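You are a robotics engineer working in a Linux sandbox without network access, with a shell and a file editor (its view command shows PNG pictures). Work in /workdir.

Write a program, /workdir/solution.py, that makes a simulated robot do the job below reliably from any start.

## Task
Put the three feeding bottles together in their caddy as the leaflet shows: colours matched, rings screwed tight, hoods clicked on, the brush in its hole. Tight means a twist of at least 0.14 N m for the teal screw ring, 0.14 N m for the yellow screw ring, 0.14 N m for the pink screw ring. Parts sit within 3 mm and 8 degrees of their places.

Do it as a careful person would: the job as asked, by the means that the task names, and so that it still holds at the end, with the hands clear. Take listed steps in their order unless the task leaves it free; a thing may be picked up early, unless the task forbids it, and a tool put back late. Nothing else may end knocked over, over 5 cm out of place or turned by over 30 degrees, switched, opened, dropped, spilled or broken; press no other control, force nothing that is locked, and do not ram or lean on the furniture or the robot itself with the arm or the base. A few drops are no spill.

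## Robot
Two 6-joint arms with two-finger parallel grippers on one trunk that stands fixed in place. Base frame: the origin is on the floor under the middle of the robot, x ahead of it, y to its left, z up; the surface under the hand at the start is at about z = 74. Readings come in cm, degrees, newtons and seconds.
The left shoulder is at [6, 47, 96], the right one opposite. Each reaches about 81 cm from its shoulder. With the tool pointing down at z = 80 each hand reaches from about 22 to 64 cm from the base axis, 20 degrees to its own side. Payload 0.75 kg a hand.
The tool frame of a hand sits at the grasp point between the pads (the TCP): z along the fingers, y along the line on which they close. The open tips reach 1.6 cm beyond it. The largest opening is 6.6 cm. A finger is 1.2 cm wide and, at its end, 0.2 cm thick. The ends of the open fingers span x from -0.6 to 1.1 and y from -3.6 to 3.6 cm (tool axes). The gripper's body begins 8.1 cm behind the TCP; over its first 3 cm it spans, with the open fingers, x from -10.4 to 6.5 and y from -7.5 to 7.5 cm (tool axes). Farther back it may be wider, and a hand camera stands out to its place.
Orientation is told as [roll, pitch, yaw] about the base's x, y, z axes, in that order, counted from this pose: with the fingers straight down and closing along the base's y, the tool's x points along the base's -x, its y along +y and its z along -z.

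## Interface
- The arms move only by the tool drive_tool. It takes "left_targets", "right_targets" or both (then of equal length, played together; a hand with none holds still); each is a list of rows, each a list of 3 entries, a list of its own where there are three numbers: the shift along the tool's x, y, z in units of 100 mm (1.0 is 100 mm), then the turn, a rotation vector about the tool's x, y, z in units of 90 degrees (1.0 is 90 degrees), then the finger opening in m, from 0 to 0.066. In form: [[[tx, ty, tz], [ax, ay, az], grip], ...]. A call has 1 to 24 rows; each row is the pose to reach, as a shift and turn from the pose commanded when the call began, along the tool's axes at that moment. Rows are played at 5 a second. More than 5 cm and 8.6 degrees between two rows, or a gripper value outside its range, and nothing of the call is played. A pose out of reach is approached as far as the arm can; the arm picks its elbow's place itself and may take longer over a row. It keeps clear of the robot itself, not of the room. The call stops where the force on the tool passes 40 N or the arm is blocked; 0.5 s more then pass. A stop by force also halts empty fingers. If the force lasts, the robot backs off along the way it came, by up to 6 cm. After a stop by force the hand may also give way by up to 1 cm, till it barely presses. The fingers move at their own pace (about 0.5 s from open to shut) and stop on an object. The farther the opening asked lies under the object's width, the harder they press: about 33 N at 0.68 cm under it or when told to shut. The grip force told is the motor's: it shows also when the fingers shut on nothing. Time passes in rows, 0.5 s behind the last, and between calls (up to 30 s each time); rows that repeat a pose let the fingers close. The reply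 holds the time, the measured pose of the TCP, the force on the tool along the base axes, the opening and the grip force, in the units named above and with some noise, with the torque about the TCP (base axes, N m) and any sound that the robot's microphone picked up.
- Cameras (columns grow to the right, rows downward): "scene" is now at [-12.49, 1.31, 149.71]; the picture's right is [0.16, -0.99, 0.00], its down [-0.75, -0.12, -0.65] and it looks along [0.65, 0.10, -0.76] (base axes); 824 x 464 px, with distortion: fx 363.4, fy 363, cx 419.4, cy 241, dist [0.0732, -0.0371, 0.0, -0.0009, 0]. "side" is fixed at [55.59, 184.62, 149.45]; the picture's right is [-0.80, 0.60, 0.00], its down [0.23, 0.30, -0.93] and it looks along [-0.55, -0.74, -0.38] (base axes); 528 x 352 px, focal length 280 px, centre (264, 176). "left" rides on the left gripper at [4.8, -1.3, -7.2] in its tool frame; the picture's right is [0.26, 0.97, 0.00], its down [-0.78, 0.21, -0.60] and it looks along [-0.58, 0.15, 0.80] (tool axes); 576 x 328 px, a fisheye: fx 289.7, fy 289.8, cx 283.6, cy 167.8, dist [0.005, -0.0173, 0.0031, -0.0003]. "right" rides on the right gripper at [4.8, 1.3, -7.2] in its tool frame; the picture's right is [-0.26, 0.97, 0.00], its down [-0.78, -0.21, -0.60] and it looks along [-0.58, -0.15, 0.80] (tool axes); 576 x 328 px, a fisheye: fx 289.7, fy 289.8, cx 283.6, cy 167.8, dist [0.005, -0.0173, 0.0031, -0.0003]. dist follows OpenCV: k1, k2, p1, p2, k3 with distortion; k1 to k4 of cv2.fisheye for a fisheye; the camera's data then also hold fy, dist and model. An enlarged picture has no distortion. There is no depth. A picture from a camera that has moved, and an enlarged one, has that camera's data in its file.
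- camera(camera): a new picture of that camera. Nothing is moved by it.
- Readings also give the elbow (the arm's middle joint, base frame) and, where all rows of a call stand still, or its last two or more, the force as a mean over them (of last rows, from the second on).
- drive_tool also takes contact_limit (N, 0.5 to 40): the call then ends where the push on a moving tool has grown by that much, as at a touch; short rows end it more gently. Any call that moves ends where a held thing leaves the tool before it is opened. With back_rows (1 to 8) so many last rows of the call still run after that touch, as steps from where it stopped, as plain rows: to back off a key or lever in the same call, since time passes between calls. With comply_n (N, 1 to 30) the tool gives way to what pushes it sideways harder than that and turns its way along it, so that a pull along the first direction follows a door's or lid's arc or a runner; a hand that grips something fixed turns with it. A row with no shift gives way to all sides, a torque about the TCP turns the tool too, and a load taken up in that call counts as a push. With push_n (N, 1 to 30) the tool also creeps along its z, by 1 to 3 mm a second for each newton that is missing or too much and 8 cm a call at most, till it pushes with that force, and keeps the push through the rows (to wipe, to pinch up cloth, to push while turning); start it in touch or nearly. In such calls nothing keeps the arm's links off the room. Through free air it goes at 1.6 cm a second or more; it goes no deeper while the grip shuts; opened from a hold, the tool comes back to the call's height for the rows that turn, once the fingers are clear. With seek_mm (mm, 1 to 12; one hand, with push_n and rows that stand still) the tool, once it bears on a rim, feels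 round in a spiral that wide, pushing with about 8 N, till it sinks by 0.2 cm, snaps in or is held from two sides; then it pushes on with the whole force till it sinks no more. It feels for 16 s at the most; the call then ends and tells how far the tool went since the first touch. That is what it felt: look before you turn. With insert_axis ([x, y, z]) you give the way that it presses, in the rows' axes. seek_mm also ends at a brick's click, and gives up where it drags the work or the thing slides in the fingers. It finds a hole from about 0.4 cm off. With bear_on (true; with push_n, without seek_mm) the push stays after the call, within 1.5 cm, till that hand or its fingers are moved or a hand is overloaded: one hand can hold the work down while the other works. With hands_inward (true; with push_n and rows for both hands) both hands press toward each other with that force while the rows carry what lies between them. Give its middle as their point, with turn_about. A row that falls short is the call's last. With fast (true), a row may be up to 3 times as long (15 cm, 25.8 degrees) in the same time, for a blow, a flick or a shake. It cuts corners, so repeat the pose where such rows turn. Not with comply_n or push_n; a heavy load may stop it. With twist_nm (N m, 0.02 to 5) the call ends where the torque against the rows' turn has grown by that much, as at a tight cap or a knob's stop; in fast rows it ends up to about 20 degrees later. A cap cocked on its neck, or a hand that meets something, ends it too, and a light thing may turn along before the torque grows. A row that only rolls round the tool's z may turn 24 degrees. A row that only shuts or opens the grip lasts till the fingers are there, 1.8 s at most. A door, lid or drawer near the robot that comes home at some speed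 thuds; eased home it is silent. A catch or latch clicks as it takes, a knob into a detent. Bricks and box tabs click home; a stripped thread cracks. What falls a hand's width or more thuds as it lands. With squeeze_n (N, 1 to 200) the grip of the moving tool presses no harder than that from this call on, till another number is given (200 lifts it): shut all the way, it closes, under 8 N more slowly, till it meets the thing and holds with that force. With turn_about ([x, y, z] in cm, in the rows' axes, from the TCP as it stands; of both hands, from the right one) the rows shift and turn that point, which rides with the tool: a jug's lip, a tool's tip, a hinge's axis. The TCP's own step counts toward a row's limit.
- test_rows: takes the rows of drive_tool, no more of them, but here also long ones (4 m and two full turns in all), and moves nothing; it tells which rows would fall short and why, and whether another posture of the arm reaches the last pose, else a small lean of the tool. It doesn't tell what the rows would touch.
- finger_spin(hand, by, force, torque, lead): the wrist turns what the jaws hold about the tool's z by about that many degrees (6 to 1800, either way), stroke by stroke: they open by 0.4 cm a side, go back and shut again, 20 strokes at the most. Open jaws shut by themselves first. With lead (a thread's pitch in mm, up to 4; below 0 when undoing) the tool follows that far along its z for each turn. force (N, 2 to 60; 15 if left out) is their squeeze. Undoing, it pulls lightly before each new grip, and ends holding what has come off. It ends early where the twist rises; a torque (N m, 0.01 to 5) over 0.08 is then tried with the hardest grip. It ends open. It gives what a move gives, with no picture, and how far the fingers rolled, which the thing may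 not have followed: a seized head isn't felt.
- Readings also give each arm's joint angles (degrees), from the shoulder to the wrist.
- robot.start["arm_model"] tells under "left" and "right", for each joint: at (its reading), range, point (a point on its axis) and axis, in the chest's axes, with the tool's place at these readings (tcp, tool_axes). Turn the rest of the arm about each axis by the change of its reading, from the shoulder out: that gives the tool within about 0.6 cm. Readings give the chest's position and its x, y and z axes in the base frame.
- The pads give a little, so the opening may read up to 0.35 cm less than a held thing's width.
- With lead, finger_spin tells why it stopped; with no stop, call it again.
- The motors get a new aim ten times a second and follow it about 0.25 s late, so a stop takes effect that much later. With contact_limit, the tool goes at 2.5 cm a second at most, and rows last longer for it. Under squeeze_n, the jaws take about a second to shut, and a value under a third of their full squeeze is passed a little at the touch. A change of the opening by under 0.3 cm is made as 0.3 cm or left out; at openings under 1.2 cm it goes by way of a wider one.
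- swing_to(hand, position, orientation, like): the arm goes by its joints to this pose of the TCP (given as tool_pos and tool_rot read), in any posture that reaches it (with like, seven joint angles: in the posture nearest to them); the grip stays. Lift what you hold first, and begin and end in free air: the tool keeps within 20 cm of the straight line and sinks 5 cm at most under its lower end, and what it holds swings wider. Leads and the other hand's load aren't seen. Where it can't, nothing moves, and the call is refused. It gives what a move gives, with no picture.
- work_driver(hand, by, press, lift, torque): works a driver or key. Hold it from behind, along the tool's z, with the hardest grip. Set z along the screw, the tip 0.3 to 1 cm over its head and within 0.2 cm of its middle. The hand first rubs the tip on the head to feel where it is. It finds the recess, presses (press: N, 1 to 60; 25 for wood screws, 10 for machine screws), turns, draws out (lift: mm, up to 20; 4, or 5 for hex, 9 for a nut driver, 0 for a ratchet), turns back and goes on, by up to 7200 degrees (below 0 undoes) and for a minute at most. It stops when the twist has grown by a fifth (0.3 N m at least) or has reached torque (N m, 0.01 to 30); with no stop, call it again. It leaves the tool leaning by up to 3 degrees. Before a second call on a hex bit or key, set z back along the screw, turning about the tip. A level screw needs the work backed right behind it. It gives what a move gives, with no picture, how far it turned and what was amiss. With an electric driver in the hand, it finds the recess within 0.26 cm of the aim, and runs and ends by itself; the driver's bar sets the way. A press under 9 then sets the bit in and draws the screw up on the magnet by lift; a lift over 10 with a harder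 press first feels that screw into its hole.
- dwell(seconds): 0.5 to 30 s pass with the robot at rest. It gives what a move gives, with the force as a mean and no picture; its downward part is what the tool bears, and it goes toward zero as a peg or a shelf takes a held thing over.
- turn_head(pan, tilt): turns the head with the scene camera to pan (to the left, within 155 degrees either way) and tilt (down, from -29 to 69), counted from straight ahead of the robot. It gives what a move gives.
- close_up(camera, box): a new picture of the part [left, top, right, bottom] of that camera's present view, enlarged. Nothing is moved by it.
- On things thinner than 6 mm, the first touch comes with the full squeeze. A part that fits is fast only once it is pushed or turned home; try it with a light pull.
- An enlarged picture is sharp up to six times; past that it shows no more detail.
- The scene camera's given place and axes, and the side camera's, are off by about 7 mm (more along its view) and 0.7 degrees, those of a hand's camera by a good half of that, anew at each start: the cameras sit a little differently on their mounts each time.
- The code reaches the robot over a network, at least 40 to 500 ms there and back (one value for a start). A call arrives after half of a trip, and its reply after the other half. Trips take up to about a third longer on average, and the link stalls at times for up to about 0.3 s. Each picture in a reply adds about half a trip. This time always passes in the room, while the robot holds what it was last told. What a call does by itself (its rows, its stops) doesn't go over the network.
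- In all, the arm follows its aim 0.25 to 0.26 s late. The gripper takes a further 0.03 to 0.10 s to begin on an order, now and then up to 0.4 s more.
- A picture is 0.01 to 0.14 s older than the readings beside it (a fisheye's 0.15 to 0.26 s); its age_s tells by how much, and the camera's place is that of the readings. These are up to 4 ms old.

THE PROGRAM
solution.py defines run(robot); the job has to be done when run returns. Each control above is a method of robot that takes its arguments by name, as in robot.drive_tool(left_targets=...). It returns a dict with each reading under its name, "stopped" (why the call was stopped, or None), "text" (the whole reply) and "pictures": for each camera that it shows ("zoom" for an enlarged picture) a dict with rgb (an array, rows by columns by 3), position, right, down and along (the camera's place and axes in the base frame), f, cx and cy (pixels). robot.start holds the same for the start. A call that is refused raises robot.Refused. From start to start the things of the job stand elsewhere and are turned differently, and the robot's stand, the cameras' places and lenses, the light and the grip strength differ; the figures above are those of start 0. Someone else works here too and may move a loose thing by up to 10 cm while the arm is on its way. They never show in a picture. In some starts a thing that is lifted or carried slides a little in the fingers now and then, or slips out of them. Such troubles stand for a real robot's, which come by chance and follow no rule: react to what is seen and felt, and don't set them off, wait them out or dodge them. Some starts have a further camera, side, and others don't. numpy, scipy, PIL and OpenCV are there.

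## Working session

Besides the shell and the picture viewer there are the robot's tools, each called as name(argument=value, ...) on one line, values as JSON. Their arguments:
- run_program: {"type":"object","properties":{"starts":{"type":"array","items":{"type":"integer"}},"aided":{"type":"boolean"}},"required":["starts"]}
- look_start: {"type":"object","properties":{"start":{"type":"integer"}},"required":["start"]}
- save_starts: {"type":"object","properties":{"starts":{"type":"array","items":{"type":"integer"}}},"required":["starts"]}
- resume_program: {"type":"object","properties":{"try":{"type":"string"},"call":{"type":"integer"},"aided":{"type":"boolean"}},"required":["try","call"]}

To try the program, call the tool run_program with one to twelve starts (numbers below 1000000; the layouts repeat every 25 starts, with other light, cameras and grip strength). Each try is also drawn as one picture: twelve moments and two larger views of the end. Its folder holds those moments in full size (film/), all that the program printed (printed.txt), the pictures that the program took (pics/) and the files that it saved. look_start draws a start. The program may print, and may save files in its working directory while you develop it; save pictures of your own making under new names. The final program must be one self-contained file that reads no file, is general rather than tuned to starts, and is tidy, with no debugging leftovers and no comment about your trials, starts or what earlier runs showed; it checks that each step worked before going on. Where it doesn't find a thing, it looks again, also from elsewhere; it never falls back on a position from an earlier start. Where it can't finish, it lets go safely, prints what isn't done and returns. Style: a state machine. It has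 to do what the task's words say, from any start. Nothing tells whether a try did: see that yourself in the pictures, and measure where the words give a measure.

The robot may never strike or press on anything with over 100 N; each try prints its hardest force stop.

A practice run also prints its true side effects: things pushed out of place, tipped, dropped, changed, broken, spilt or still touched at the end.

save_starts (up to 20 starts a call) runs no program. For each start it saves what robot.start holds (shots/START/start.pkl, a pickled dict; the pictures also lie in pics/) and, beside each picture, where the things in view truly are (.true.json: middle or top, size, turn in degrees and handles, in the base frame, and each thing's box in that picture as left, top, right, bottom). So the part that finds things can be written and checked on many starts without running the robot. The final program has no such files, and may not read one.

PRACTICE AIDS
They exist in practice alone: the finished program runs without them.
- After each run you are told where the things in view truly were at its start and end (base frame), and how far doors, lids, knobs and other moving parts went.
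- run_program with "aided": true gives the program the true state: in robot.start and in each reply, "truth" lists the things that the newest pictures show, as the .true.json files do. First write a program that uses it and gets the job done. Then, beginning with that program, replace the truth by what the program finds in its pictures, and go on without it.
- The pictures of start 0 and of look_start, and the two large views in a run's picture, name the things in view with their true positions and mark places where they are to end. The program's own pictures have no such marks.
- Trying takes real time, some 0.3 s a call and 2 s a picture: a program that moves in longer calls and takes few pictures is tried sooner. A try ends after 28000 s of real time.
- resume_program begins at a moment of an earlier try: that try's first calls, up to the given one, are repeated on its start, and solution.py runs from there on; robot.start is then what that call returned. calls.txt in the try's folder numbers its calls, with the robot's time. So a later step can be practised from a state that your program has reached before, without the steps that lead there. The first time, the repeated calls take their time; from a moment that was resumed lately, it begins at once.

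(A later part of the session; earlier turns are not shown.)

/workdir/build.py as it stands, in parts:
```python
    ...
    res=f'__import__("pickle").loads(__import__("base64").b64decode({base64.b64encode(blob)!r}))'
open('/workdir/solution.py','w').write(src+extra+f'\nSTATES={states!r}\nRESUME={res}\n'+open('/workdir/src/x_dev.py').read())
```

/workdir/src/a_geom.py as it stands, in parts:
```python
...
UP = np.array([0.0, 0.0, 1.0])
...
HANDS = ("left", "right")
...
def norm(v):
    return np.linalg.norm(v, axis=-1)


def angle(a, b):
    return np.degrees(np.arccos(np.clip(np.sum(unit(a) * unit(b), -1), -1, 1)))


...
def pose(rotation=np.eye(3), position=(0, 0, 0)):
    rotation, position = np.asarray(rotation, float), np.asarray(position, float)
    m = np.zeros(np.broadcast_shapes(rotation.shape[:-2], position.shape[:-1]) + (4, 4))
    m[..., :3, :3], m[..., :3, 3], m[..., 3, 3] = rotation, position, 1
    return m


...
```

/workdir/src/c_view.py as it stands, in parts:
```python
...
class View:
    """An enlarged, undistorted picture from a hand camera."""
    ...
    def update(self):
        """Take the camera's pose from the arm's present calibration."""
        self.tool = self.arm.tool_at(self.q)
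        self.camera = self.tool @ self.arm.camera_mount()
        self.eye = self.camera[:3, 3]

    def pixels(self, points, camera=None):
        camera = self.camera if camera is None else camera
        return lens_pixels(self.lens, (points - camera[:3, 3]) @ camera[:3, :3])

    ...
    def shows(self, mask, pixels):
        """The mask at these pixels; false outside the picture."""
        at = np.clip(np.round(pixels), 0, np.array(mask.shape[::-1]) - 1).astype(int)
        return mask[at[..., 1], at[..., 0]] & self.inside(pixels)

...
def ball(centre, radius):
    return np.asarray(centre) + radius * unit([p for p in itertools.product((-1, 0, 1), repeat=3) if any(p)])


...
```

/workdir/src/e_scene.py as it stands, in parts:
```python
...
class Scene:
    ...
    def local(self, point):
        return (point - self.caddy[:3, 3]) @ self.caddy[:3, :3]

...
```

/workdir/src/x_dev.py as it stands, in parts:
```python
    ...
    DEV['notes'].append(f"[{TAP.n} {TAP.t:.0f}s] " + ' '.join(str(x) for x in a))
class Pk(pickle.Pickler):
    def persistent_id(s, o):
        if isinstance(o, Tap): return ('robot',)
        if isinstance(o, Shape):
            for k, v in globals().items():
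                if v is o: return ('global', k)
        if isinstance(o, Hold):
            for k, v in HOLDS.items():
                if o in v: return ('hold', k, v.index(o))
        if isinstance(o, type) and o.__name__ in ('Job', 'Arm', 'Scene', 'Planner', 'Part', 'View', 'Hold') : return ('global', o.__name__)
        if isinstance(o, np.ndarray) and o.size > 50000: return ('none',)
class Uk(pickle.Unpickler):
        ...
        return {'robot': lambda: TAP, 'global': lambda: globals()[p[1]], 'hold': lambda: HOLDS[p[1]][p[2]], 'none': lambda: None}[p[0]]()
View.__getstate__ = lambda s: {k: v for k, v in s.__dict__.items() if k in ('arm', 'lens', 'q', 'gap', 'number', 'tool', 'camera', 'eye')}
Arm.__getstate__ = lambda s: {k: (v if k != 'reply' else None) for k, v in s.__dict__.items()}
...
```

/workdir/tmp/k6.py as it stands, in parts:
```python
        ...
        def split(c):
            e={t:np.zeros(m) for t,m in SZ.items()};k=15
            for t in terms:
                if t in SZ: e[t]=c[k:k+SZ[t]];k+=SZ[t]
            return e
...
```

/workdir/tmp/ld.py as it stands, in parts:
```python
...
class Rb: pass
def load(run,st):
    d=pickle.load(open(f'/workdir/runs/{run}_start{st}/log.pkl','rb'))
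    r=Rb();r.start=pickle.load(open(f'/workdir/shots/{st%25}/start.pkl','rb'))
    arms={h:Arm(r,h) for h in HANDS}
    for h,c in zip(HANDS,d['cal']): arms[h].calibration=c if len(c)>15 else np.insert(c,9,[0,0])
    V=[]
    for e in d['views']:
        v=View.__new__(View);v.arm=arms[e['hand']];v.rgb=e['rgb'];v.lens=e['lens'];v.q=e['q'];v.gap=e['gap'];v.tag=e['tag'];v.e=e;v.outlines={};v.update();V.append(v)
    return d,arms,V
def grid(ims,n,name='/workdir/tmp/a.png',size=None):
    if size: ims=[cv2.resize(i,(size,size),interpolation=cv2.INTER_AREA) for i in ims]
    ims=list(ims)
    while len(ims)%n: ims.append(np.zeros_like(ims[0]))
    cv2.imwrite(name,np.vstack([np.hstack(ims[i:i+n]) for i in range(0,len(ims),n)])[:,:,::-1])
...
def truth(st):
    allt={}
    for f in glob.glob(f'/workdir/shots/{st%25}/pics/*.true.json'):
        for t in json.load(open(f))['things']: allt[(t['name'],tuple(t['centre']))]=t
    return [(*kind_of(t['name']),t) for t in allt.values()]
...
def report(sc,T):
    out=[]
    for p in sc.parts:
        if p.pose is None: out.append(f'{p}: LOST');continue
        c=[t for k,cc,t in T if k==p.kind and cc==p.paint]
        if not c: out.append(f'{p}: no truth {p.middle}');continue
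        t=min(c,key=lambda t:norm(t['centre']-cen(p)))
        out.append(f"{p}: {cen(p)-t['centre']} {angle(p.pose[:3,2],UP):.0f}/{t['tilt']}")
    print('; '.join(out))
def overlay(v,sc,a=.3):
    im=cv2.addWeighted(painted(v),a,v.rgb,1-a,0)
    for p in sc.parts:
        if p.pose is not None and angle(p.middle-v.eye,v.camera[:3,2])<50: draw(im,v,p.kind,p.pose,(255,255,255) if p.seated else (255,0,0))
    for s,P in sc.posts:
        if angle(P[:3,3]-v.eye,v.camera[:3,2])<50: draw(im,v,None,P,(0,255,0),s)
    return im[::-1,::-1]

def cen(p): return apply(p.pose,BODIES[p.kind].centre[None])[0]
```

run_program(starts=[0,1,2,3,4,5,6,7,8,9,10,11])

```text
start 0: the program ran to its end; ended at 261 s after 146 calls; force stops 0; side effects: none; picture: runs/008_start0/film.png
truly, at the start (base frame, cm): teal feeding bottle middle [40.5, 35.3, 80.4], turned 12.0 degrees; vent tube middle [32.1, 26.1, 76.3], turned -54.0 degrees; bottle teat middle [27.5, 2.9, 77.0], turned 100.0 degrees; yellow feeding bottle middle [57.8, 29.1, 80.4], turned -167.0 degrees; vent tube middle [56.0, 38.3, 77.7], turned -57.0 degrees; bottle teat middle [33.8, 34.8, 77.0], turned -97.0 degrees; pink feeding bottle middle [46.3, 20.1, 80.4], turned 60.0 degrees; vent tube middle [59.6, 8.9, 75.7], turned 51.0 degrees; bottle teat middle [39.0, -1.7, 77.0], turned 107.0 degrees; teat brush middle [33.5, -13.0, 80.9], turned -90.0 degrees; teal screw ring middle [49.7, -21.0, 76.3], turned 115.0 degrees; teal teat hood middle [42.5, -31.8, 77.1], turned -55.0 degrees; yellow screw ring middle [28.1, -20.2, 76.3], turned 105.0 degrees; yellow teat hood middle [49.4, -41.9, 76.1], turned 116.0 degrees; pink screw ring middle [39.6, -23.1, 76.3], turned -112.0 degrees;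 pink teat hood middle [56.7, -32.9, 77.1], turned 59.0 degrees
truly, at the end (base frame, cm): teal feeding bottle middle [40.5, 35.3, 80.4], turned 12.0 degrees; vent tube middle [32.1, 26.1, 76.3], turned -54.0 degrees; bottle teat middle [27.5, 2.9, 77.0], turned 100.0 degrees; yellow feeding bottle middle [57.8, 29.1, 80.4], turned -167.0 degrees; vent tube middle [56.0, 38.3, 77.7], turned -57.0 degrees; bottle teat middle [33.8, 34.8, 77.0], turned -97.0 degrees; pink feeding bottle middle [46.3, 20.1, 80.4], turned 60.0 degrees; vent tube middle [59.6, 8.9, 75.7], turned 51.0 degrees; bottle teat middle [39.0, -1.7, 77.0], turned 107.0 degrees; teat brush middle [33.5, -13.0, 80.9], turned -90.0 degrees; teal screw ring middle [49.7, -21.0, 76.3], turned 115.0 degrees; teal teat hood middle [42.5, -31.8, 77.1], turned -55.0 degrees; yellow screw ring middle [28.1, -20.2, 76.3], turned 105.0 degrees; yellow teat hood middle [49.4, -41.9, 76.1], turned 116.0 degrees; pink screw ring middle [39.6, -23.1, 76.3], turned -112.0 degrees; pink teat hood middle [56.7, -32.9, 77.1], turned 59.0 degrees
calls 146 time 261 cpu 32 views 44

start 1: the program ran to its end; ended at 240 s after 143 calls; force stops 0; side effects: none; picture: runs/008_start1/film.png
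truly, at the start (base frame, cm): teal feeding bottle middle [49.6, 29.4, 80.4], turned -151.0 degrees; vent tube middle [43.7, 36.8, 76.3], turned 117.0 degrees; bottle teat middle [38.4, 1.1, 77.0], turned -165.0 degrees; yellow feeding bottle middle [61.2, 39.9, 80.4], turned -54.0 degrees; vent tube middle [35.8, 35.6, 75.8], turned 118.0 degrees; bottle teat middle [50.0, -3.5, 77.0], turned 94.0 degrees; pink feeding bottle middle [45.4, 45.4, 79.4], turned -90.0 degrees; vent tube middle [67.9, 24.7, 76.3], turned -24.0 degrees; bottle teat middle [45.6, 6.1, 77.0], turned -73.0 degrees; teat brush middle [43.5, -8.0, 80.9], turned -90.0 degrees; teal screw ring middle [61.9, -15.9, 76.3], turned 113.0 degrees; teal teat hood middle [45.6, -33.4, 76.7], turned 94.0 degrees; yellow screw ring middle [37.9, -8.6, 76.3], turned 165.0 degrees; yellow teat hood middle [43.2, -17.5, 77.1], turned 68.0 degrees; pink screw ring middle [35.5, 9.4, 76.1], turned -36.0 degrees; pink teat hood middle [62.1, -30.6, 77.1], turned 88.0 degrees
truly, at the end (base frame, cm): teal feeding bottle middle [49.6, 29.4, 80.4], turned -151.0 degrees; vent tube middle [43.7, 36.8, 76.3], turned 117.0 degrees; bottle teat middle [38.4, 1.1, 77.0], turned -165.0 degrees; yellow feeding bottle middle [61.2, 39.9, 80.4], turned -54.0 degrees; vent tube middle [35.8, 35.6, 75.8], turned 118.0 degrees; bottle teat middle [50.0, -3.5, 77.0], turned 94.0 degrees; pink feeding bottle middle [45.4, 45.4, 79.4], turned -90.0 degrees; vent tube middle [67.9, 24.7, 76.3], turned -24.0 degrees; bottle teat middle [45.6, 6.1, 77.0], turned -73.0 degrees; teat brush middle [43.5, -8.0, 80.9], turned -90.0 degrees; teal screw ring middle [61.9, -15.9, 76.3], turned 113.0 degrees; teal teat hood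 middle [45.6, -33.4, 76.7], turned 94.0 degrees; yellow screw ring middle [37.9, -8.6, 76.3], turned 165.0 degrees; yellow teat hood middle [43.2, -17.5, 77.1], turned 68.0 degrees; pink screw ring middle [35.5, 9.4, 76.1], turned -36.0 degrees; pink teat hood middle [62.1, -30.6, 77.1], turned 88.0 degrees
calls 143 time 240 cpu 32 views 44

start 2: the program ran to its end; ended at 273 s after 146 calls; force stops 0; side effects: none; picture: runs/008_start2/film.png
truly, at the start (base frame, cm): teal feeding bottle middle [35.8, 30.7, 79.4], turned 28.0 degrees; vent tube middle [45.0, -7.9, 76.3], turned -10.0 degrees; bottle teat middle [37.3, 6.0, 77.0], turned 168.0 degrees; yellow feeding bottle middle [72.8, 24.9, 76.6], turned 88.0 degrees; vent tube middle [43.8, 28.9, 77.7], turned -53.0 degrees; bottle teat middle [29.9, -13.2, 76.5], turned -106.0 degrees; pink feeding bottle middle [35.0, 21.8, 80.4], turned -7.0 degrees; vent tube middle [61.4, -10.2, 76.3], turned -176.0 degrees; bottle teat middle [36.6, -5.9, 77.0], turned 62.0 degrees; teat brush middle [38.5, -23.0, 80.9], turned -90.0 degrees; teal screw ring middle [57.1, -34.2, 76.3], turned -166.0 degrees; teal teat hood middle [43.7, -26.2, 77.1], turned 91.0 degrees; yellow screw ring middle [30.9, -24.4, 76.2], turned 87.0 degrees; yellow teat hood middle [36.8, -39.4, 77.1], turned -64.0 degrees; pink screw ring middle [50.4, -42.8, 76.3], turned -66.0 degrees; pink teat hood middle [59.4, -45.0, 77.1], turned 8.0 degrees
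truly, at the end (base frame, cm): teal feeding bottle middle [35.8, 30.7, 79.4], turned 28.0 degrees; vent tube middle [45.0, -7.9, 76.3], turned -10.0 degrees; bottle teat middle [37.3, 6.0, 77.0], turned 168.0 degrees; yellow feeding bottle middle [72.8, 24.9, 76.6], turned 88.0 degrees; vent tube middle [43.8, 28.9, 77.7], turned -53.0 degrees; bottle teat middle [29.9, -13.2, 76.5], turned -106.0 degrees; pink feeding bottle middle [35.0, 21.8, 80.4], turned -7.0 degrees; vent tube middle [61.4, -10.2, 76.3], turned -176.0 degrees; bottle teat middle [36.6, -5.9, 77.0], turned 62.0 degrees; teat brush middle [38.5, -23.0, 80.9], turned -90.0 degrees; teal screw ring middle [57.1, -34.2, 76.3], turned -166.0 degrees; teal teat hood middle [43.7, -26.2, 77.1], turned 91.0 degrees; yellow screw ring middle [30.9, -24.4, 76.2], turned 87.0 degrees; yellow teat hood middle [36.8, -39.4, 77.1], turned -64.0 degrees; pink screw ring middle [50.4, -42.8, 76.3], turned -66.0 degrees; pink teat hood middle [59.4, -45.0, 77.1], turned 8.0 degrees
calls 146 time 273 cpu 27 views 44

start 3: the program ran to its end; ended at 270 s after 145 calls; force stops 0; side effects: none; picture: runs/008_start3/film.png
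truly, at the start (base frame, cm): teal feeding bottle middle [49.5, 44.0, 79.4], turned 25.0 degrees; vent tube middle [49.8, -0.4, 76.3], turned -174.0 degrees; bottle teat middle [48.9, 9.8, 77.0], turned 135.0 degrees; yellow feeding bottle middle [66.6, 49.2, 76.6], turned -179.0 degrees; vent tube middle [40.3, 43.3, 77.7], turned 120.0 degrees; bottle teat middle [34.9, 14.2, 76.5], turned 66.0 degrees; pink feeding bottle middle [37.6, 34.8, 80.4], turned -76.0 degrees; vent tube middle [59.7, 41.2, 77.7], turned -15.0 degrees; bottle teat middle [56.8, -17.4, 77.0], turned 11.0 degrees; teat brush middle [43.5, -8.0, 80.9], turned -90.0 degrees; teal screw ring middle [68.6, -10.2, 76.3], turned 82.0 degrees; teal teat hood middle [37.7, -33.0, 76.7], turned 162.0 degrees; yellow screw ring middle [45.5, -24.5, 76.3], turned -88.0 degrees; yellow teat hood middle [37.9, -23.0, 77.1], turned -43.0 degrees; pink screw ring middle [53.2, -35.7, 75.3], turned 25.0 degrees; pink teat hood middle [72.7, -30.8, 76.1], turned 168.0 degrees
truly, at the end (base frame, cm): teal feeding bottle middle [49.5, 44.0, 79.4], turned 25.0 degrees; vent tube middle [49.8, -0.4, 76.3], turned -174.0 degrees; bottle teat middle [48.9, 9.8, 77.0], turned 135.0 degrees; yellow feeding bottle middle [66.6, 49.2, 76.6], turned -179.0 degrees; vent tube middle [40.3, 43.3, 77.7], turned 120.0 degrees; bottle teat middle [34.9, 14.2, 76.5], turned 66.0 degrees; pink feeding bottle middle [37.6, 34.8, 80.4], turned -76.0 degrees; vent tube middle [59.7, 41.2, 77.7], turned -15.0 degrees; bottle teat middle [56.8, -17.4, 77.0], turned 11.0 degrees; teat brush middle [43.5, -8.0, 80.9], turned -90.0 degrees; teal screw ring middle [68.6, -10.2, 76.3], turned 82.0 degrees; teal teat hood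 middle [37.7, -33.0, 76.7], turned 162.0 degrees; yellow screw ring middle [45.5, -24.5, 76.3], turned -88.0 degrees; yellow teat hood middle [37.9, -23.0, 77.1], turned -43.0 degrees; pink screw ring middle [53.2, -35.7, 75.3], turned 25.0 degrees; pink teat hood middle [72.7, -30.8, 76.1], turned 168.0 degrees
calls 145 time 270 cpu 41 views 44

start 4: the program ran to its end; ended at 314 s after 143 calls; force stops 0; side effects: none; picture: runs/008_start4/film.png
truly, at the start (base frame, cm): teal feeding bottle middle [45.6, 38.0, 80.4], turned 2.0 degrees; vent tube middle [36.7, 42.8, 77.7], turned 151.0 degrees; bottle teat middle [30.1, -0.7, 76.6], turned 108.0 degrees; yellow feeding bottle middle [74.5, 30.0, 76.6], turned -95.0 degrees; vent tube middle [45.6, 31.1, 76.3], turned -84.0 degrees; bottle teat middle [42.9, 13.3, 77.0], turned 162.0 degrees; pink feeding bottle middle [32.2, 29.9, 80.4], turned -14.0 degrees; vent tube middle [62.8, 13.6, 76.3], turned 151.0 degrees; bottle teat middle [32.6, -21.1, 77.0], turned 9.0 degrees; teat brush middle [38.5, -8.0, 80.9], turned -90.0 degrees; teal screw ring middle [66.4, -29.3, 75.9], turned 172.0 degrees; teal teat hood middle [39.0, -34.3, 76.1], turned 39.0 degrees; yellow screw ring middle [34.0, -14.4, 76.3], turned -90.0 degrees; yellow teat hood middle [48.9, -31.2, 77.1], turned 101.0 degrees; pink screw ring middle [40.3, -2.1, 76.3], turned -76.0 degrees; pink teat hood middle [65.3, -21.2, 76.9], turned 170.0 degrees
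truly, at the end (base frame, cm): teal feeding bottle middle [45.6, 38.0, 80.4], turned 2.0 degrees; vent tube middle [36.7, 42.8, 77.7], turned 151.0 degrees; bottle teat middle [30.1, -0.7, 76.6], turned 108.0 degrees; yellow feeding bottle middle [74.5, 30.0, 76.6], turned -95.0 degrees; vent tube middle [45.6, 31.1, 76.3], turned -84.0 degrees; bottle teat middle [42.9, 13.3, 77.0], turned 162.0 degrees; pink feeding bottle middle [32.2, 29.9, 80.4], turned -14.0 degrees; vent tube middle [62.8, 13.6, 76.3], turned 151.0 degrees; bottle teat middle [32.6, -21.1, 77.0], turned 9.0 degrees; teat brush middle [38.5, -8.0, 80.9], turned -90.0 degrees; teal screw ring middle [66.4, -29.3, 75.9], turned 172.0 degrees; teal teat hood middle [39.0, -34.3, 76.1], turned 39.0 degrees; yellow screw ring middle [34.0, -14.4, 76.3], turned -90.0 degrees; yellow teat hood middle [48.9, -31.2, 77.1], turned 101.0 degrees; pink screw ring middle [40.3, -2.1, 76.3], turned -76.0 degrees; pink teat hood middle [65.3, -21.2, 76.9], turned 170.0 degrees
calls 143 time 313 cpu 35 views 44

start 5: the program ran to its end; ended at 273 s after 143 calls; force stops 0; side effects: none; picture: runs/008_start5/film.png
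truly, at the start (base frame, cm): teal feeding bottle middle [51.1, 18.9, 80.4], turned 141.0 degrees; vent tube middle [30.6, 1.2, 75.7], turned 100.0 degrees; bottle teat middle [40.9, -0.5, 77.0], turned -13.0 degrees; yellow feeding bottle middle [72.4, 35.6, 76.7], turned -67.0 degrees; vent tube middle [30.2, 22.7, 77.7], turned -34.0 degrees; bottle teat middle [46.1, -34.2, 77.0], turned 2.0 degrees; pink feeding bottle middle [42.4, 7.9, 80.4], turned 39.0 degrees; vent tube middle [58.3, 30.9, 75.8], turned -21.0 degrees; bottle teat middle [31.6, -26.5, 77.0], turned 134.0 degrees; teat brush middle [38.5, -18.0, 80.9], turned -90.0 degrees; teal screw ring middle [55.8, -26.5, 76.3], turned 47.0 degrees; teal teat hood middle [41.3, -44.7, 76.1], turned 114.0 degrees; yellow screw ring middle [38.6, -34.0, 76.3], turned 11.0 degrees; yellow teat hood middle [29.2, -11.4, 76.5], turned 68.0 degrees; pink screw ring middle [54.7, -45.0, 75.3], turned -63.0 degrees; pink teat hood middle [68.3, -36.9, 76.1], turned -90.0 degrees
truly, at the end (base frame, cm): teal feeding bottle middle [51.1, 18.9, 80.4], turned 141.0 degrees; vent tube middle [30.6, 1.2, 75.7], turned 100.0 degrees; bottle teat middle [40.9, -0.5, 77.0], turned -13.0 degrees; yellow feeding bottle middle [72.4, 35.6, 76.7], turned -67.0 degrees; vent tube middle [30.2, 22.7, 77.7], turned -34.0 degrees; bottle teat middle [46.1, -34.2, 77.0], turned 2.0 degrees; pink feeding bottle middle [42.4, 7.9, 80.4], turned 39.0 degrees; vent tube middle [58.3, 30.9, 75.8], turned -21.0 degrees; bottle teat middle [31.6, -26.5, 77.0], turned 134.0 degrees; teat brush middle [38.5, -18.0, 80.9], turned -90.0 degrees; teal screw ring middle [55.8, -26.5, 76.3], turned 47.0 degrees; teal teat hood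 middle [41.3, -44.7, 76.1], turned 114.0 degrees; yellow screw ring middle [38.6, -34.0, 76.3], turned 11.0 degrees; yellow teat hood middle [29.2, -11.4, 76.5], turned 68.0 degrees; pink screw ring middle [54.7, -45.0, 75.3], turned -63.0 degrees; pink teat hood middle [68.3, -36.9, 76.1], turned -90.0 degrees
calls 143 time 273 cpu 29 views 44

start 6: the program ran to its end; ended at 272 s after 144 calls; force stops 0; side effects: none; picture: runs/008_start6/film.png
truly, at the start (base frame, cm): teal feeding bottle middle [48.0, 31.0, 80.4], turned -90.0 degrees; vent tube middle [35.6, 18.6, 76.3], turned -120.0 degrees; bottle teat middle [34.0, 5.9, 77.0], turned 153.0 degrees; yellow feeding bottle middle [61.1, 30.1, 80.4], turned -45.0 degrees; vent tube middle [43.7, 7.4, 76.3], turned 100.0 degrees; bottle teat middle [43.0, 19.3, 77.0], turned -90.0 degrees; pink feeding bottle middle [55.6, 40.8, 79.4], turned -39.0 degrees; vent tube middle [62.8, 10.6, 76.3], turned 164.0 degrees; bottle teat middle [34.7, -2.8, 77.0], turned -180.0 degrees; teat brush middle [38.5, -13.0, 80.9], turned -90.0 degrees; teal screw ring middle [63.5, -17.0, 76.3], turned 87.0 degrees; teal teat hood middle [31.7, -36.0, 76.7], turned -67.0 degrees; yellow screw ring middle [30.6, -21.9, 76.1], turned 164.0 degrees; yellow teat hood middle [45.7, -39.3, 76.1], turned 21.0 degrees; pink screw ring middle [40.8, -22.6, 76.3], turned 101.0 degrees; pink teat hood middle [59.2, -24.8, 77.1], turned 67.0 degrees
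truly, at the end (base frame, cm): teal feeding bottle middle [48.0, 31.0, 80.4], turned -90.0 degrees; vent tube middle [35.6, 18.6, 76.3], turned -120.0 degrees; bottle teat middle [34.0, 5.9, 77.0], turned 153.0 degrees; yellow feeding bottle middle [61.1, 30.1, 80.4], turned -45.0 degrees; vent tube middle [43.7, 7.4, 76.3], turned 100.0 degrees; bottle teat middle [43.0, 19.3, 77.0], turned -90.0 degrees; pink feeding bottle middle [55.6, 40.8, 79.4], turned -39.0 degrees; vent tube middle [62.8, 10.6, 76.3], turned 164.0 degrees; bottle teat middle [34.7, -2.8, 77.0], turned -180.0 degrees; teat brush middle [38.5, -13.0, 80.9], turned -90.0 degrees; teal screw ring middle [63.5, -17.0, 76.3], turned 87.0 degrees; teal teat hood middle [31.7, -36.0, 76.7], turned -67.0 degrees; yellow screw ring middle [30.6, -21.9, 76.1], turned 164.0 degrees; yellow teat hood middle [45.7, -39.3, 76.1], turned 21.0 degrees; pink screw ring middle [40.8, -22.6, 76.3], turned 101.0 degrees; pink teat hood middle [59.2, -24.8, 77.1], turned 67.0 degrees
calls 144 time 271 cpu 29 views 44

start 7: the program ran to its end; ended at 278 s after 142 calls; force stops 0; side effects: none; picture: runs/008_start7/film.png
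truly, at the start (base frame, cm): teal feeding bottle middle [53.3, 39.9, 79.4], turned 130.0 degrees; vent tube middle [37.8, 28.0, 76.3], turned 149.0 degrees; bottle teat middle [37.8, -5.1, 77.0], turned 152.0 degrees; yellow feeding bottle middle [67.4, 29.6, 79.4], turned -109.0 degrees; vent tube middle [32.1, 14.5, 76.3], turned 170.0 degrees; bottle teat middle [30.1, 3.4, 76.6], turned 48.0 degrees; pink feeding bottle middle [37.4, 45.1, 76.6], turned 175.0 degrees; vent tube middle [55.1, 20.7, 76.3], turned -148.0 degrees; bottle teat middle [47.2, -30.9, 77.0], turned 156.0 degrees; teat brush middle [38.5, -13.0, 80.9], turned -90.0 degrees; teal screw ring middle [60.2, -21.5, 76.3], turned -73.0 degrees; teal teat hood middle [38.9, -41.2, 76.1], turned -178.0 degrees; yellow screw ring middle [33.6, -29.5, 76.3], turned -154.0 degrees; yellow teat hood middle [47.2, -41.9, 76.1], turned 105.0 degrees; pink screw ring middle [32.6, -15.5, 76.3], turned 75.0 degrees; pink teat hood middle [61.7, -34.1, 77.1], turned -10.0 degrees
truly, at the end (base frame, cm): teal feeding bottle middle [53.3, 39.9, 79.4], turned 130.0 degrees; vent tube middle [37.8, 28.0, 76.3], turned 149.0 degrees; bottle teat middle [37.8, -5.1, 77.0], turned 152.0 degrees; yellow feeding bottle middle [67.4, 29.6, 79.4], turned -109.0 degrees; vent tube middle [32.1, 14.5, 76.3], turned 170.0 degrees; bottle teat middle [30.1, 3.4, 76.6], turned 48.0 degrees; pink feeding bottle middle [37.4, 45.1, 76.6], turned 175.0 degrees; vent tube middle [55.1, 20.7, 76.3], turned -148.0 degrees; bottle teat middle [47.2, -30.9, 77.0], turned 156.0 degrees; teat brush middle [38.5, -13.0, 80.9], turned -90.0 degrees; teal screw ring middle [60.2, -21.5, 76.3], turned -73.0 degrees; teal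 teat hood middle [38.9, -41.2, 76.1], turned -178.0 degrees; yellow screw ring middle [33.6, -29.5, 76.3], turned -154.0 degrees; yellow teat hood middle [47.2, -41.9, 76.1], turned 105.0 degrees; pink screw ring middle [32.6, -15.5, 76.3], turned 75.0 degrees; pink teat hood middle [61.7, -34.1, 77.1], turned -10.0 degrees
calls 142 time 277 cpu 27 views 44

start 8: the program ran to its end; ended at 242 s after 142 calls; force stops 0; side effects: none; picture: runs/008_start8/film.png
truly, at the start (base frame, cm): teal feeding bottle middle [42.6, 38.2, 79.4], turned 54.0 degrees; vent tube middle [30.4, 12.0, 75.7], turned 126.0 degrees; bottle teat middle [41.8, 23.9, 77.0], turned -50.0 degrees; yellow feeding bottle middle [71.7, 25.6, 76.6], turned -90.0 degrees; vent tube middle [44.1, 0.4, 76.3], turned 175.0 degrees; bottle teat middle [44.1, -9.6, 77.0], turned 53.0 degrees; pink feeding bottle middle [33.1, 35.2, 80.4], turned 87.0 degrees; vent tube middle [66.1, 33.3, 77.7], turned 154.0 degrees; bottle teat middle [43.9, 9.3, 77.0], turned 71.0 degrees; teat brush middle [38.5, -13.0, 80.9], turned -90.0 degrees; teal screw ring middle [57.4, -22.7, 76.3], turned -11.0 degrees; teal teat hood middle [30.3, -26.2, 76.8], turned -71.0 degrees; yellow screw ring middle [30.6, 1.8, 76.1], turned -38.0 degrees; yellow teat hood middle [43.9, -32.9, 77.1], turned -5.0 degrees; pink screw ring middle [31.6, -34.2, 76.3], turned -86.0 degrees; pink teat hood middle [67.0, -28.5, 76.6], turned 3.0 degrees
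truly, at the end (base frame, cm): teal feeding bottle middle [42.6, 38.2, 79.4], turned 54.0 degrees; vent tube middle [30.4, 12.0, 75.7], turned 126.0 degrees; bottle teat middle [41.8, 23.9, 77.0], turned -50.0 degrees; yellow feeding bottle middle [71.7, 25.6, 76.6], turned -90.0 degrees; vent tube middle [44.1, 0.4, 76.3], turned 175.0 degrees; bottle teat middle [44.1, -9.6, 77.0], turned 53.0 degrees; pink feeding bottle middle [33.1, 35.2, 80.4], turned 87.0 degrees; vent tube middle [66.1, 33.3, 77.7], turned 154.0 degrees; bottle teat middle [43.9, 9.3, 77.0], turned 71.0 degrees; teat brush middle [38.5, -13.0, 80.9], turned -90.0 degrees; teal screw ring middle [57.4, -22.7, 76.3], turned -11.0 degrees; teal teat hood middle [30.3, -26.2, 76.8], turned -71.0 degrees; yellow screw ring middle [30.6, 1.8, 76.1], turned -38.0 degrees; yellow teat hood middle [43.9, -32.9, 77.1], turned -5.0 degrees; pink screw ring middle [31.6, -34.2, 76.3], turned -86.0 degrees; pink teat hood middle [67.0, -28.5, 76.6], turned 3.0 degrees
calls 142 time 242 cpu 33 views 44

start 9: the program ran to its end; ended at 290 s after 147 calls; force stops 0; side effects: none; picture: runs/008_start9/film.png
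truly, at the start (base frame, cm): teal feeding bottle middle [49.2, 38.5, 79.4], turned 180.0 degrees; vent tube middle [40.2, 4.0, 76.3], turned 165.0 degrees; bottle teat middle [43.2, 11.9, 77.0], turned 3.0 degrees; yellow feeding bottle middle [62.0, 24.5, 80.4], turned -161.0 degrees; vent tube middle [43.7, 30.4, 76.3], turned 131.0 degrees; bottle teat middle [30.2, 25.1, 76.6], turned -90.0 degrees; pink feeding bottle middle [34.6, 43.5, 76.6], turned -3.0 degrees; vent tube middle [68.1, 32.8, 77.7], turned -98.0 degrees; bottle teat middle [43.8, -2.5, 77.0], turned -42.0 degrees; teat brush middle [38.5, -13.0, 80.9], turned -90.0 degrees; teal screw ring middle [62.7, -6.9, 76.3], turned 135.0 degrees; teal teat hood middle [51.7, -34.5, 77.1], turned -126.0 degrees; yellow screw ring middle [34.4, -40.1, 75.3], turned -102.0 degrees; yellow teat hood middle [43.0, -41.2, 76.1], turned 147.0 degrees; pink screw ring middle [35.9, -6.9, 76.3], turned -166.0 degrees; pink teat hood middle [63.1, -34.6, 77.1], turned -88.0 degrees
truly, at the end (base frame, cm): teal feeding bottle middle [49.2, 38.5, 79.4], turned 180.0 degrees; vent tube middle [40.2, 4.0, 76.3], turned 165.0 degrees; bottle teat middle [43.2, 11.9, 77.0], turned 3.0 degrees; yellow feeding bottle middle [62.0, 24.5, 80.4], turned -161.0 degrees; vent tube middle [43.7, 30.4, 76.3], turned 131.0 degrees; bottle teat middle [30.2, 25.1, 76.6], turned -90.0 degrees; pink feeding bottle middle [34.6, 43.5, 76.6], turned -3.0 degrees; vent tube middle [68.1, 32.8, 77.7], turned -98.0 degrees; bottle teat middle [43.8, -2.5, 77.0], turned -42.0 degrees; teat brush middle [38.5, -13.0, 80.9], turned -90.0 degrees; teal screw ring middle [62.7, -6.9, 76.3], turned 135.0 degrees; teal teat hood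 middle [51.7, -34.5, 77.1], turned -126.0 degrees; yellow screw ring middle [34.4, -40.1, 75.3], turned -102.0 degrees; yellow teat hood middle [43.0, -41.2, 76.1], turned 147.0 degrees; pink screw ring middle [35.9, -6.9, 76.3], turned -166.0 degrees; pink teat hood middle [63.1, -34.6, 77.1], turned -88.0 degrees
calls 147 time 290 cpu 31 views 44

start 10: the program ran to its end; ended at 255 s after 144 calls; force stops 0; side effects: none; picture: runs/008_start10/film.png
truly, at the start (base frame, cm): teal feeding bottle middle [43.2, 19.9, 80.4], turned -44.0 degrees; vent tube middle [33.1, -5.7, 75.7], turned -86.0 degrees; bottle teat middle [44.1, -9.6, 77.0], turned -9.0 degrees; yellow feeding bottle middle [58.2, 45.0, 76.7], turned -4.0 degrees; vent tube middle [48.9, 38.1, 77.7], turned -46.0 degrees; bottle teat middle [38.8, -26.0, 77.0], turned -171.0 degrees; pink feeding bottle middle [32.9, 33.1, 80.4], turned 115.0 degrees; vent tube middle [62.0, -1.1, 76.3], turned 35.0 degrees; bottle teat middle [30.0, 13.6, 76.6], turned 16.0 degrees; teat brush middle [38.5, -13.0, 80.9], turned -90.0 degrees; teal screw ring middle [66.3, -33.0, 75.9], turned -135.0 degrees; teal teat hood middle [45.0, -40.4, 76.1], turned -5.0 degrees; yellow screw ring middle [35.2, -39.8, 75.3], turned 32.0 degrees; yellow teat hood middle [29.3, -22.5, 76.6], turned -44.0 degrees; pink screw ring middle [55.3, -40.2, 75.3], turned -151.0 degrees; pink teat hood middle [57.3, -28.2, 77.1], turned 6.0 degrees
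truly, at the end (base frame, cm): teal feeding bottle middle [43.2, 19.9, 80.4], turned -44.0 degrees; vent tube middle [33.1, -5.7, 75.7], turned -86.0 degrees; bottle teat middle [44.1, -9.6, 77.0], turned -9.0 degrees; yellow feeding bottle middle [58.2, 45.0, 76.7], turned -4.0 degrees; vent tube middle [48.9, 38.1, 77.7], turned -46.0 degrees; bottle teat middle [38.8, -26.0, 77.0], turned -171.0 degrees; pink feeding bottle middle [32.9, 33.1, 80.4], turned 115.0 degrees; vent tube middle [62.0, -1.1, 76.3], turned 35.0 degrees; bottle teat middle [30.0, 13.6, 76.6], turned 16.0 degrees; teat brush middle [38.5, -13.0, 80.9], turned -90.0 degrees; teal screw ring middle [66.3, -33.0, 75.9], turned -135.0 degrees; teal teat hood middle [45.0, -40.4, 76.1], turned -5.0 degrees; yellow screw ring middle [35.2, -39.8, 75.3], turned 32.0 degrees; yellow teat hood middle [29.3, -22.5, 76.6], turned -44.0 degrees; pink screw ring middle [55.3, -40.2, 75.3], turned -151.0 degrees; pink teat hood middle [57.3, -28.2, 77.1], turned 6.0 degrees
calls 144 time 255 cpu 28 views 44

start 11: the program ran to its end; ended at 263 s after 144 calls; force stops 0; side effects: none; picture: runs/008_start11/film.png
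truly, at the start (base frame, cm): teal feeding bottle middle [53.7, 44.8, 76.7], turned -175.0 degrees; vent tube middle [35.8, 28.6, 77.7], turned 83.0 degrees; bottle teat middle [43.1, 31.7, 77.0], turned -141.0 degrees; yellow feeding bottle middle [67.3, 28.2, 80.4], turned 88.0 degrees; vent tube middle [46.5, 12.8, 76.3], turned -169.0 degrees; bottle teat middle [54.2, -19.2, 77.0], turned -6.0 degrees; pink feeding bottle middle [44.9, 40.6, 79.4], turned -49.0 degrees; vent tube middle [68.1, 14.6, 76.3], turned -25.0 degrees; bottle teat middle [47.2, -1.3, 77.0], turned 5.0 degrees; teat brush middle [43.5, -13.0, 80.9], turned -90.0 degrees; teal screw ring middle [72.2, -34.8, 75.3], turned -167.0 degrees; teal teat hood middle [45.8, -30.5, 77.1], turned 115.0 degrees; yellow screw ring middle [50.2, -39.2, 75.3], turned 18.0 degrees; yellow teat hood middle [36.0, -37.1, 76.6], turned 158.0 degrees; pink screw ring middle [37.4, -14.4, 76.3], turned -150.0 degrees; pink teat hood middle [68.8, -19.0, 77.1], turned 87.0 degrees
truly, at the end (base frame, cm): teal feeding bottle middle [53.7, 44.8, 76.7], turned -175.0 degrees; vent tube middle [35.8, 28.6, 77.7], turned 83.0 degrees; bottle teat middle [43.1, 31.7, 77.0], turned -141.0 degrees; yellow feeding bottle middle [67.3, 28.2, 80.4], turned 88.0 degrees; vent tube middle [46.5, 12.8, 76.3], turned -169.0 degrees; bottle teat middle [54.2, -19.2, 77.0], turned -6.0 degrees; pink feeding bottle middle [44.9, 40.6, 79.4], turned -49.0 degrees; vent tube middle [68.1, 14.6, 76.3], turned -25.0 degrees; bottle teat middle [47.2, -1.3, 77.0], turned 5.0 degrees; teat brush middle [43.5, -13.0, 80.9], turned -90.0 degrees; teal screw ring middle [72.2, -34.8, 75.3], turned -167.0 degrees; teal teat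 hood middle [45.8, -30.5, 77.1], turned 115.0 degrees; yellow screw ring middle [50.2, -39.2, 75.3], turned 18.0 degrees; yellow teat hood middle [36.0, -37.1, 76.6], turned 158.0 degrees; pink screw ring middle [37.4, -14.4, 76.3], turned -150.0 degrees; pink teat hood middle [68.8, -19.0, 77.1], turned 87.0 degrees
calls 144 time 262 cpu 25 views 44
```

```bash
cd /workdir/tmp; cat > lg.py <<'E'
from ld import *
import re,os,zlib,io
_dev=open('/workdir/src/x_dev.py').read()
exec(_dev[_dev.index('class Pk'):_dev.index('View.__getstate__')])
class Tap: pass
class Log:
    def __init__(s,run,st):
        s.dir=sorted(glob.glob(f'/workdir/runs/{int(run):03d}_start{st}')+glob.glob(f'/workdir/runs/{int(run):03d}_start{st}_*'))[0];s.d=pickle.load(open(s.dir+'/log.pkl','rb'));s.st=st
        s.robot=Rb();s.robot.start=s.d['start'];s.calls={c[0]:c for c in s.d['log']}
    def job(s,n=None,name=None):
        global TAP;TAP=s.robot
        sn=[x for x in s.d['snaps'] if (n is None or x[0]<=n) and (name is None or x[2]==name)][-1]
        return Uk(io.BytesIO(zlib.decompress(sn[3]))).load()
    def view(s,n,job,own=False):
        e=s.d['views'][n];v=View.__new__(View);v.arm=job.arms[HANDS.index(e['hand'])];v.lens=e['lens'];v.q=e['q'];v.gap=e['gap'];v.outlines={};v.number=n
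        v.rgb=cv2.imread(f'{s.dir}/pics/{n:03d}_zoom.png')[:,:,::-1].copy()
        if own: v.arm.calibration=e['cal']
        v.update();return v
    def views(s,a,b,job): return [s.view(n,job) for n in s.d['views'] if a<n<=b]
    def span(s,name,k=0):
        S=s.d['snaps'];i=[i for i,x in enumerate(S) if x[2]==name][k];return S[i][0],S[i+1][0]
def brief(sc,T,tol=.6,atol=8):
    b=[t for k,c,t in T if k=='brush'][0]['centre'];off=sc.caddy[:3,3]-[b[0]+15,b[1]+14.8,78];out=[]
    for p in sc.parts:
        if p.pose is None: out.append(f'{p}: LOST');continue
        t=min([t for k,cc,t in T if k==p.kind and cc==p.paint],key=lambda t:norm(t['centre']-cen(p)))
        e=cen(p)-t['centre']-off;a=angle(p.pose[:3,2],UP)
        if norm(e)>tol or abs(a-t['tilt'])>atol: out.append(f"{p}: {e.round(1)} {a:.0f}/{t['tilt']}")
    return f'off {off[:2]} '+'; '.join(out)
E
cat > t13.py <<'E'
from lg import *
for st in range(12):
    L=Log(8,st);j=L.job();sc=j.scene;T=truth(st)
    lf=sc.boxes['leaflet'][0]
    print(st,len(j.sightings),brief(sc,T),'| leaflet',sc.local(lf[:3,3])[:2].round(1),round(np.degrees(np.arctan2(lf[1,0],lf[0,0]))))
    print('    ',[(p.kind[0],t['tilt'],int(t['yaw']),int(np.degrees(np.arctan2(p.pose[1,2],p.pose[0,2])))) for p in sc.parts if p.pose is not None for t in [min([t for k,cc,t in T if k==p.kind and cc==p.paint],key=lambda t:norm(t['centre']-cen(p)))] if t['tilt']>40])
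E
export OMP_NUM_THREADS=1 OPENBLAS_NUM_THREADS=1; python3 t13.py
```

```text
0 23 off [-0.3   0.25]  | leaflet [ 16.3 -11.1] 0
     [('v', 75, -54, -143), ('v', 84, 51, -26)]
1 26 off [-0.23 -0.24]  | leaflet [18.8 -4.1] -2
     [('v', 76, -24, -113), ('v', 76, 117, 29), ('v', 66, 118, 28)]
2 26 off [ 0.12 -0.06] yellow ring: [-0.  -0.  -0.2] 12/22 | leaflet [ 19.6 -14. ] 1
     [('b', 90, 88, -1), ('v', 76, -10, -96), ('v', 76, -176, 91)]
3 25 off [-0.18 -0.34] teal ring: [-0.9 -0.3  1.1] 105/0; pink hood: LOST | leaflet [-5.3 -6.5] 0
     [('b', 90, -179, 89), ('v', 75, -174, 95)]
4 26 off [-0.18  0.22]  | leaflet [ 16.5 -11. ] 0
     [('b', 90, -95, -6), ('v', 76, -84, -177), ('v', 76, 151, 64)]
5 23 off [ 0.6  -0.13] yellow bottle: LOST | leaflet [ 22.5 -16.8] 12
     [('v', 85, 100, -145), ('v', 66, -21, -109)]
6 24 off [0.85 0.26] yellow ring: [ 0.1 -0.1 -0.1] 10/19 | leaflet [ 20.4 -10.7] 2
     [('v', 76, -120, 153), ('v', 76, 164, 72), ('v', 76, 100, 14)]
7 27 off [-0.29  0.01] tan teat: [ 0.5 -0.2 -0.2] 8/22 | leaflet [ 22.6 -13.8] 13
     [('b', 90, 175, 85), ('v', 76, 170, 83), ('v', 76, 149, 62), ('v', 76, -148, 112)]
8 27 off [-0.01 -0.05]  | leaflet [ 20.1 -10.3] 2
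     [('b', 90, -90, 0), ('v', 65, 126, 31), ('v', 76, 175, 82)]
9 25 off [-0.25  0.05]  | leaflet [ 18.8 -17.9] -2
     [('b', 90, -3, 87), ('v', 76, 131, 44), ('v', 76, 165, 71)]
10 25 off [ 0.21 -0.47]  | leaflet [18.8 -7.1] 2
     [('b', 90, -4, 85), ('v', 85, -86, -177), ('v', 76, 35, -52)]
11 24 off [0.27 0.3 ]  | leaflet [20.8 -4.3] 7
     [('b', 90, -175, 94), ('v', 76, -25, -111), ('v', 76, -169, 111)]
```

```bash
cd /workdir/tmp; cat > t14.py <<'E'
from lg import *
def best(L,j,V,c,n=1):
    return sorted([v for v in V if v.shows(~v.blind,v.pixels(ball(c,3))).all()],key=lambda v:angle(c-v.eye,v.camera[:3,2]))[:n]
ims=[]
for st,c in ((4,[74,30,77]),(8,[72,25,77]),(5,[72,35,77]),(3,[70,-12,77]),(2,[73,25,77]),(10,[62,-1,77])):
    L=Log(8,st);j=L.job();V=L.views(*L.span('survey'),j)
    for v in best(L,j,V,np.array(c,float)): ims.append(overlay(v,j.scene,0))
grid(ims,3,size=520)
E
export OMP_NUM_THREADS=1 OPENBLAS_NUM_THREADS=1; python3 t14.py
```

```text
[ WARN:0@0.823] global loadsave.cpp:275 findDecoder imread_('/workdir/runs/008_start4/pics/097_zoom.png'): can't open/read file: check file path/integrity
Traceback (most recent call last):
  File "/workdir/tmp/t14.py", line 6, in <module>
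    L=Log(8,st);j=L.job();V=L.views(*L.span('survey'),j)
                            ~~~~~~~^^^^^^^^^^^^^^^^^^^^^
  File "/workdir/tmp/lg.py", line 19, in views
    def views(s,a,b,job): return [s.view(n,job) for n in s.d['views'] if a<n<=b]
                                  ~~~~~~^^^^^^^
  File "/workdir/tmp/lg.py", line 16, in view
    v.rgb=cv2.imread(f'{s.dir}/pics/{n:03d}_zoom.png')[:,:,::-1].copy()
          ~~~~~~~~~~~~~~~~~~~~~~~~~~~~~~~~~~~~~~~~~~~~^^^^^^^^^^
TypeError: 'NoneType' object is not subscriptable
```

View /workdir/tmp/a.png

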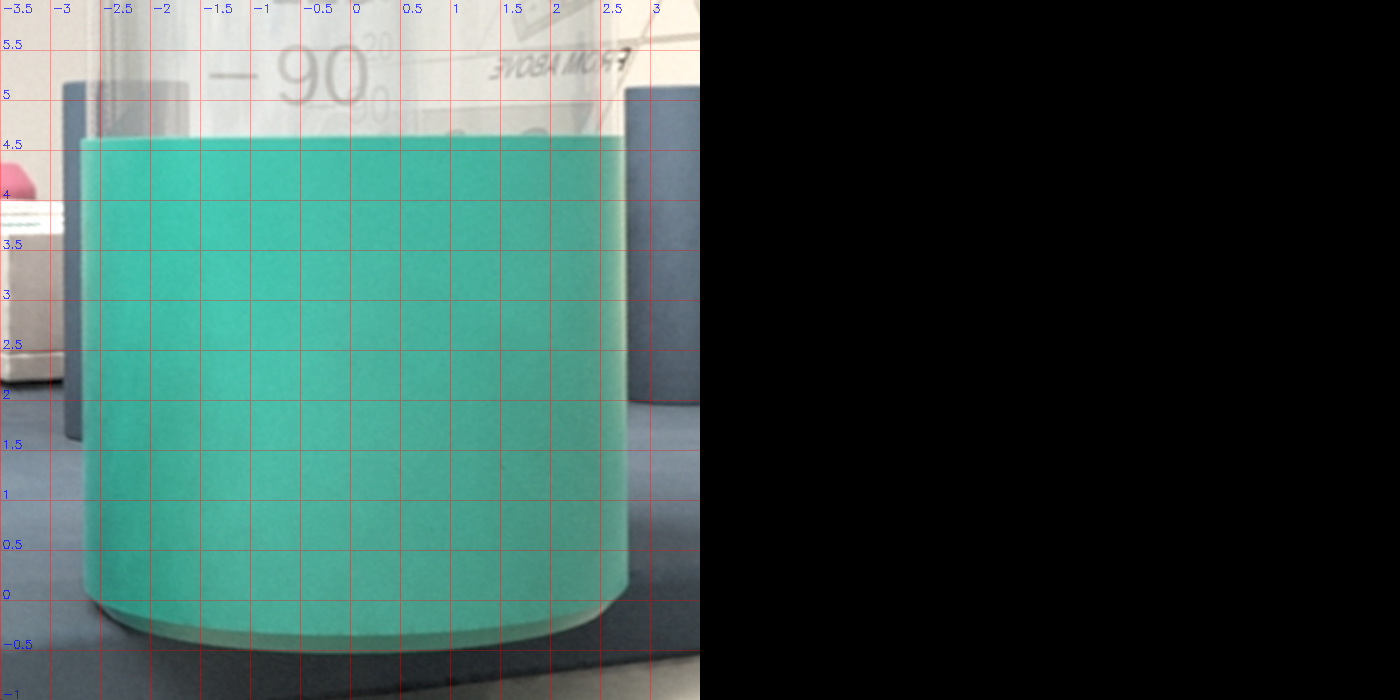

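```bash
cd /workdir/runs; ls 008_start4/pics | grep png | tr '\n' ' '; echo; ls 008_start4; du -sh 008_start4; grep close_up 008_start4/calls.txt | cut -d' ' -f1 | tr '\n' ' '; ls 008_start0/pics | wc -l;  ls 007_start0/pics | wc -l
```

```text
000_left.png 000_right.png 000_scene.png 000_side.png 006_zoom.png 010_zoom.png 014_zoom.png 018_zoom.png 022_zoom.png 026_zoom.png 030_zoom.png 034_zoom.png 038_zoom.png 043_zoom.png 047_zoom.png 052_zoom.png 056_zoom.png 060_zoom.png 067_zoom.png 071_zoom.png 074_zoom.png 078_zoom.png 082_zoom.png 085_zoom.png 091_zoom.png 094_zoom.png 099_zoom.png 103_zoom.png 108_zoom.png 111_zoom.png 115_zoom.png 119_zoom.png 123_zoom.png 126_zoom.png 130_zoom.png 133_zoom.png 137_zoom.png 140_zoom.png 143_zoom.png 147_zoom.png 151_zoom.png 155_zoom.png 158_zoom.png 161_zoom.png 165_zoom.png 168_zoom.png 171_zoom.png 175_zoom.png 
calls.txt
film
film.png
log.pkl
notes.txt
pics
printed.txt
solution.py
27M	008_start4
5 8 11 14 17 20 23 26 29 33 36 40 43 46 51 54 57 60 63 66 70 73 77 80 84 87 90 94 97 100 103 106 109 112 115 118 122 125 128 131 134 137 140 143 96
104
```

```bash
cd /workdir/tmp; python3 - <<'E'
s=open('lg.py').read()
s=s.replace("s.calls={c[0]:c for c in s.d['log']}","s.calls={c[0]:c for c in s.d['log']}\n        s.files=dict(zip(list(s.d['views'])[::-1],sorted(glob.glob(s.dir+'/pics/*_zoom.png'),key=lambda f:-int(os.path.basename(f).split('_')[0]))))")
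s=s.replace("cv2.imread(f'{s.dir}/pics/{n:03d}_zoom.png')","cv2.imread(s.files[n])")
open('lg.py','w').write(s)
E
export OMP_NUM_THREADS=1 OPENBLAS_NUM_THREADS=1; python3 t14.py
```

```text
(no output)
```

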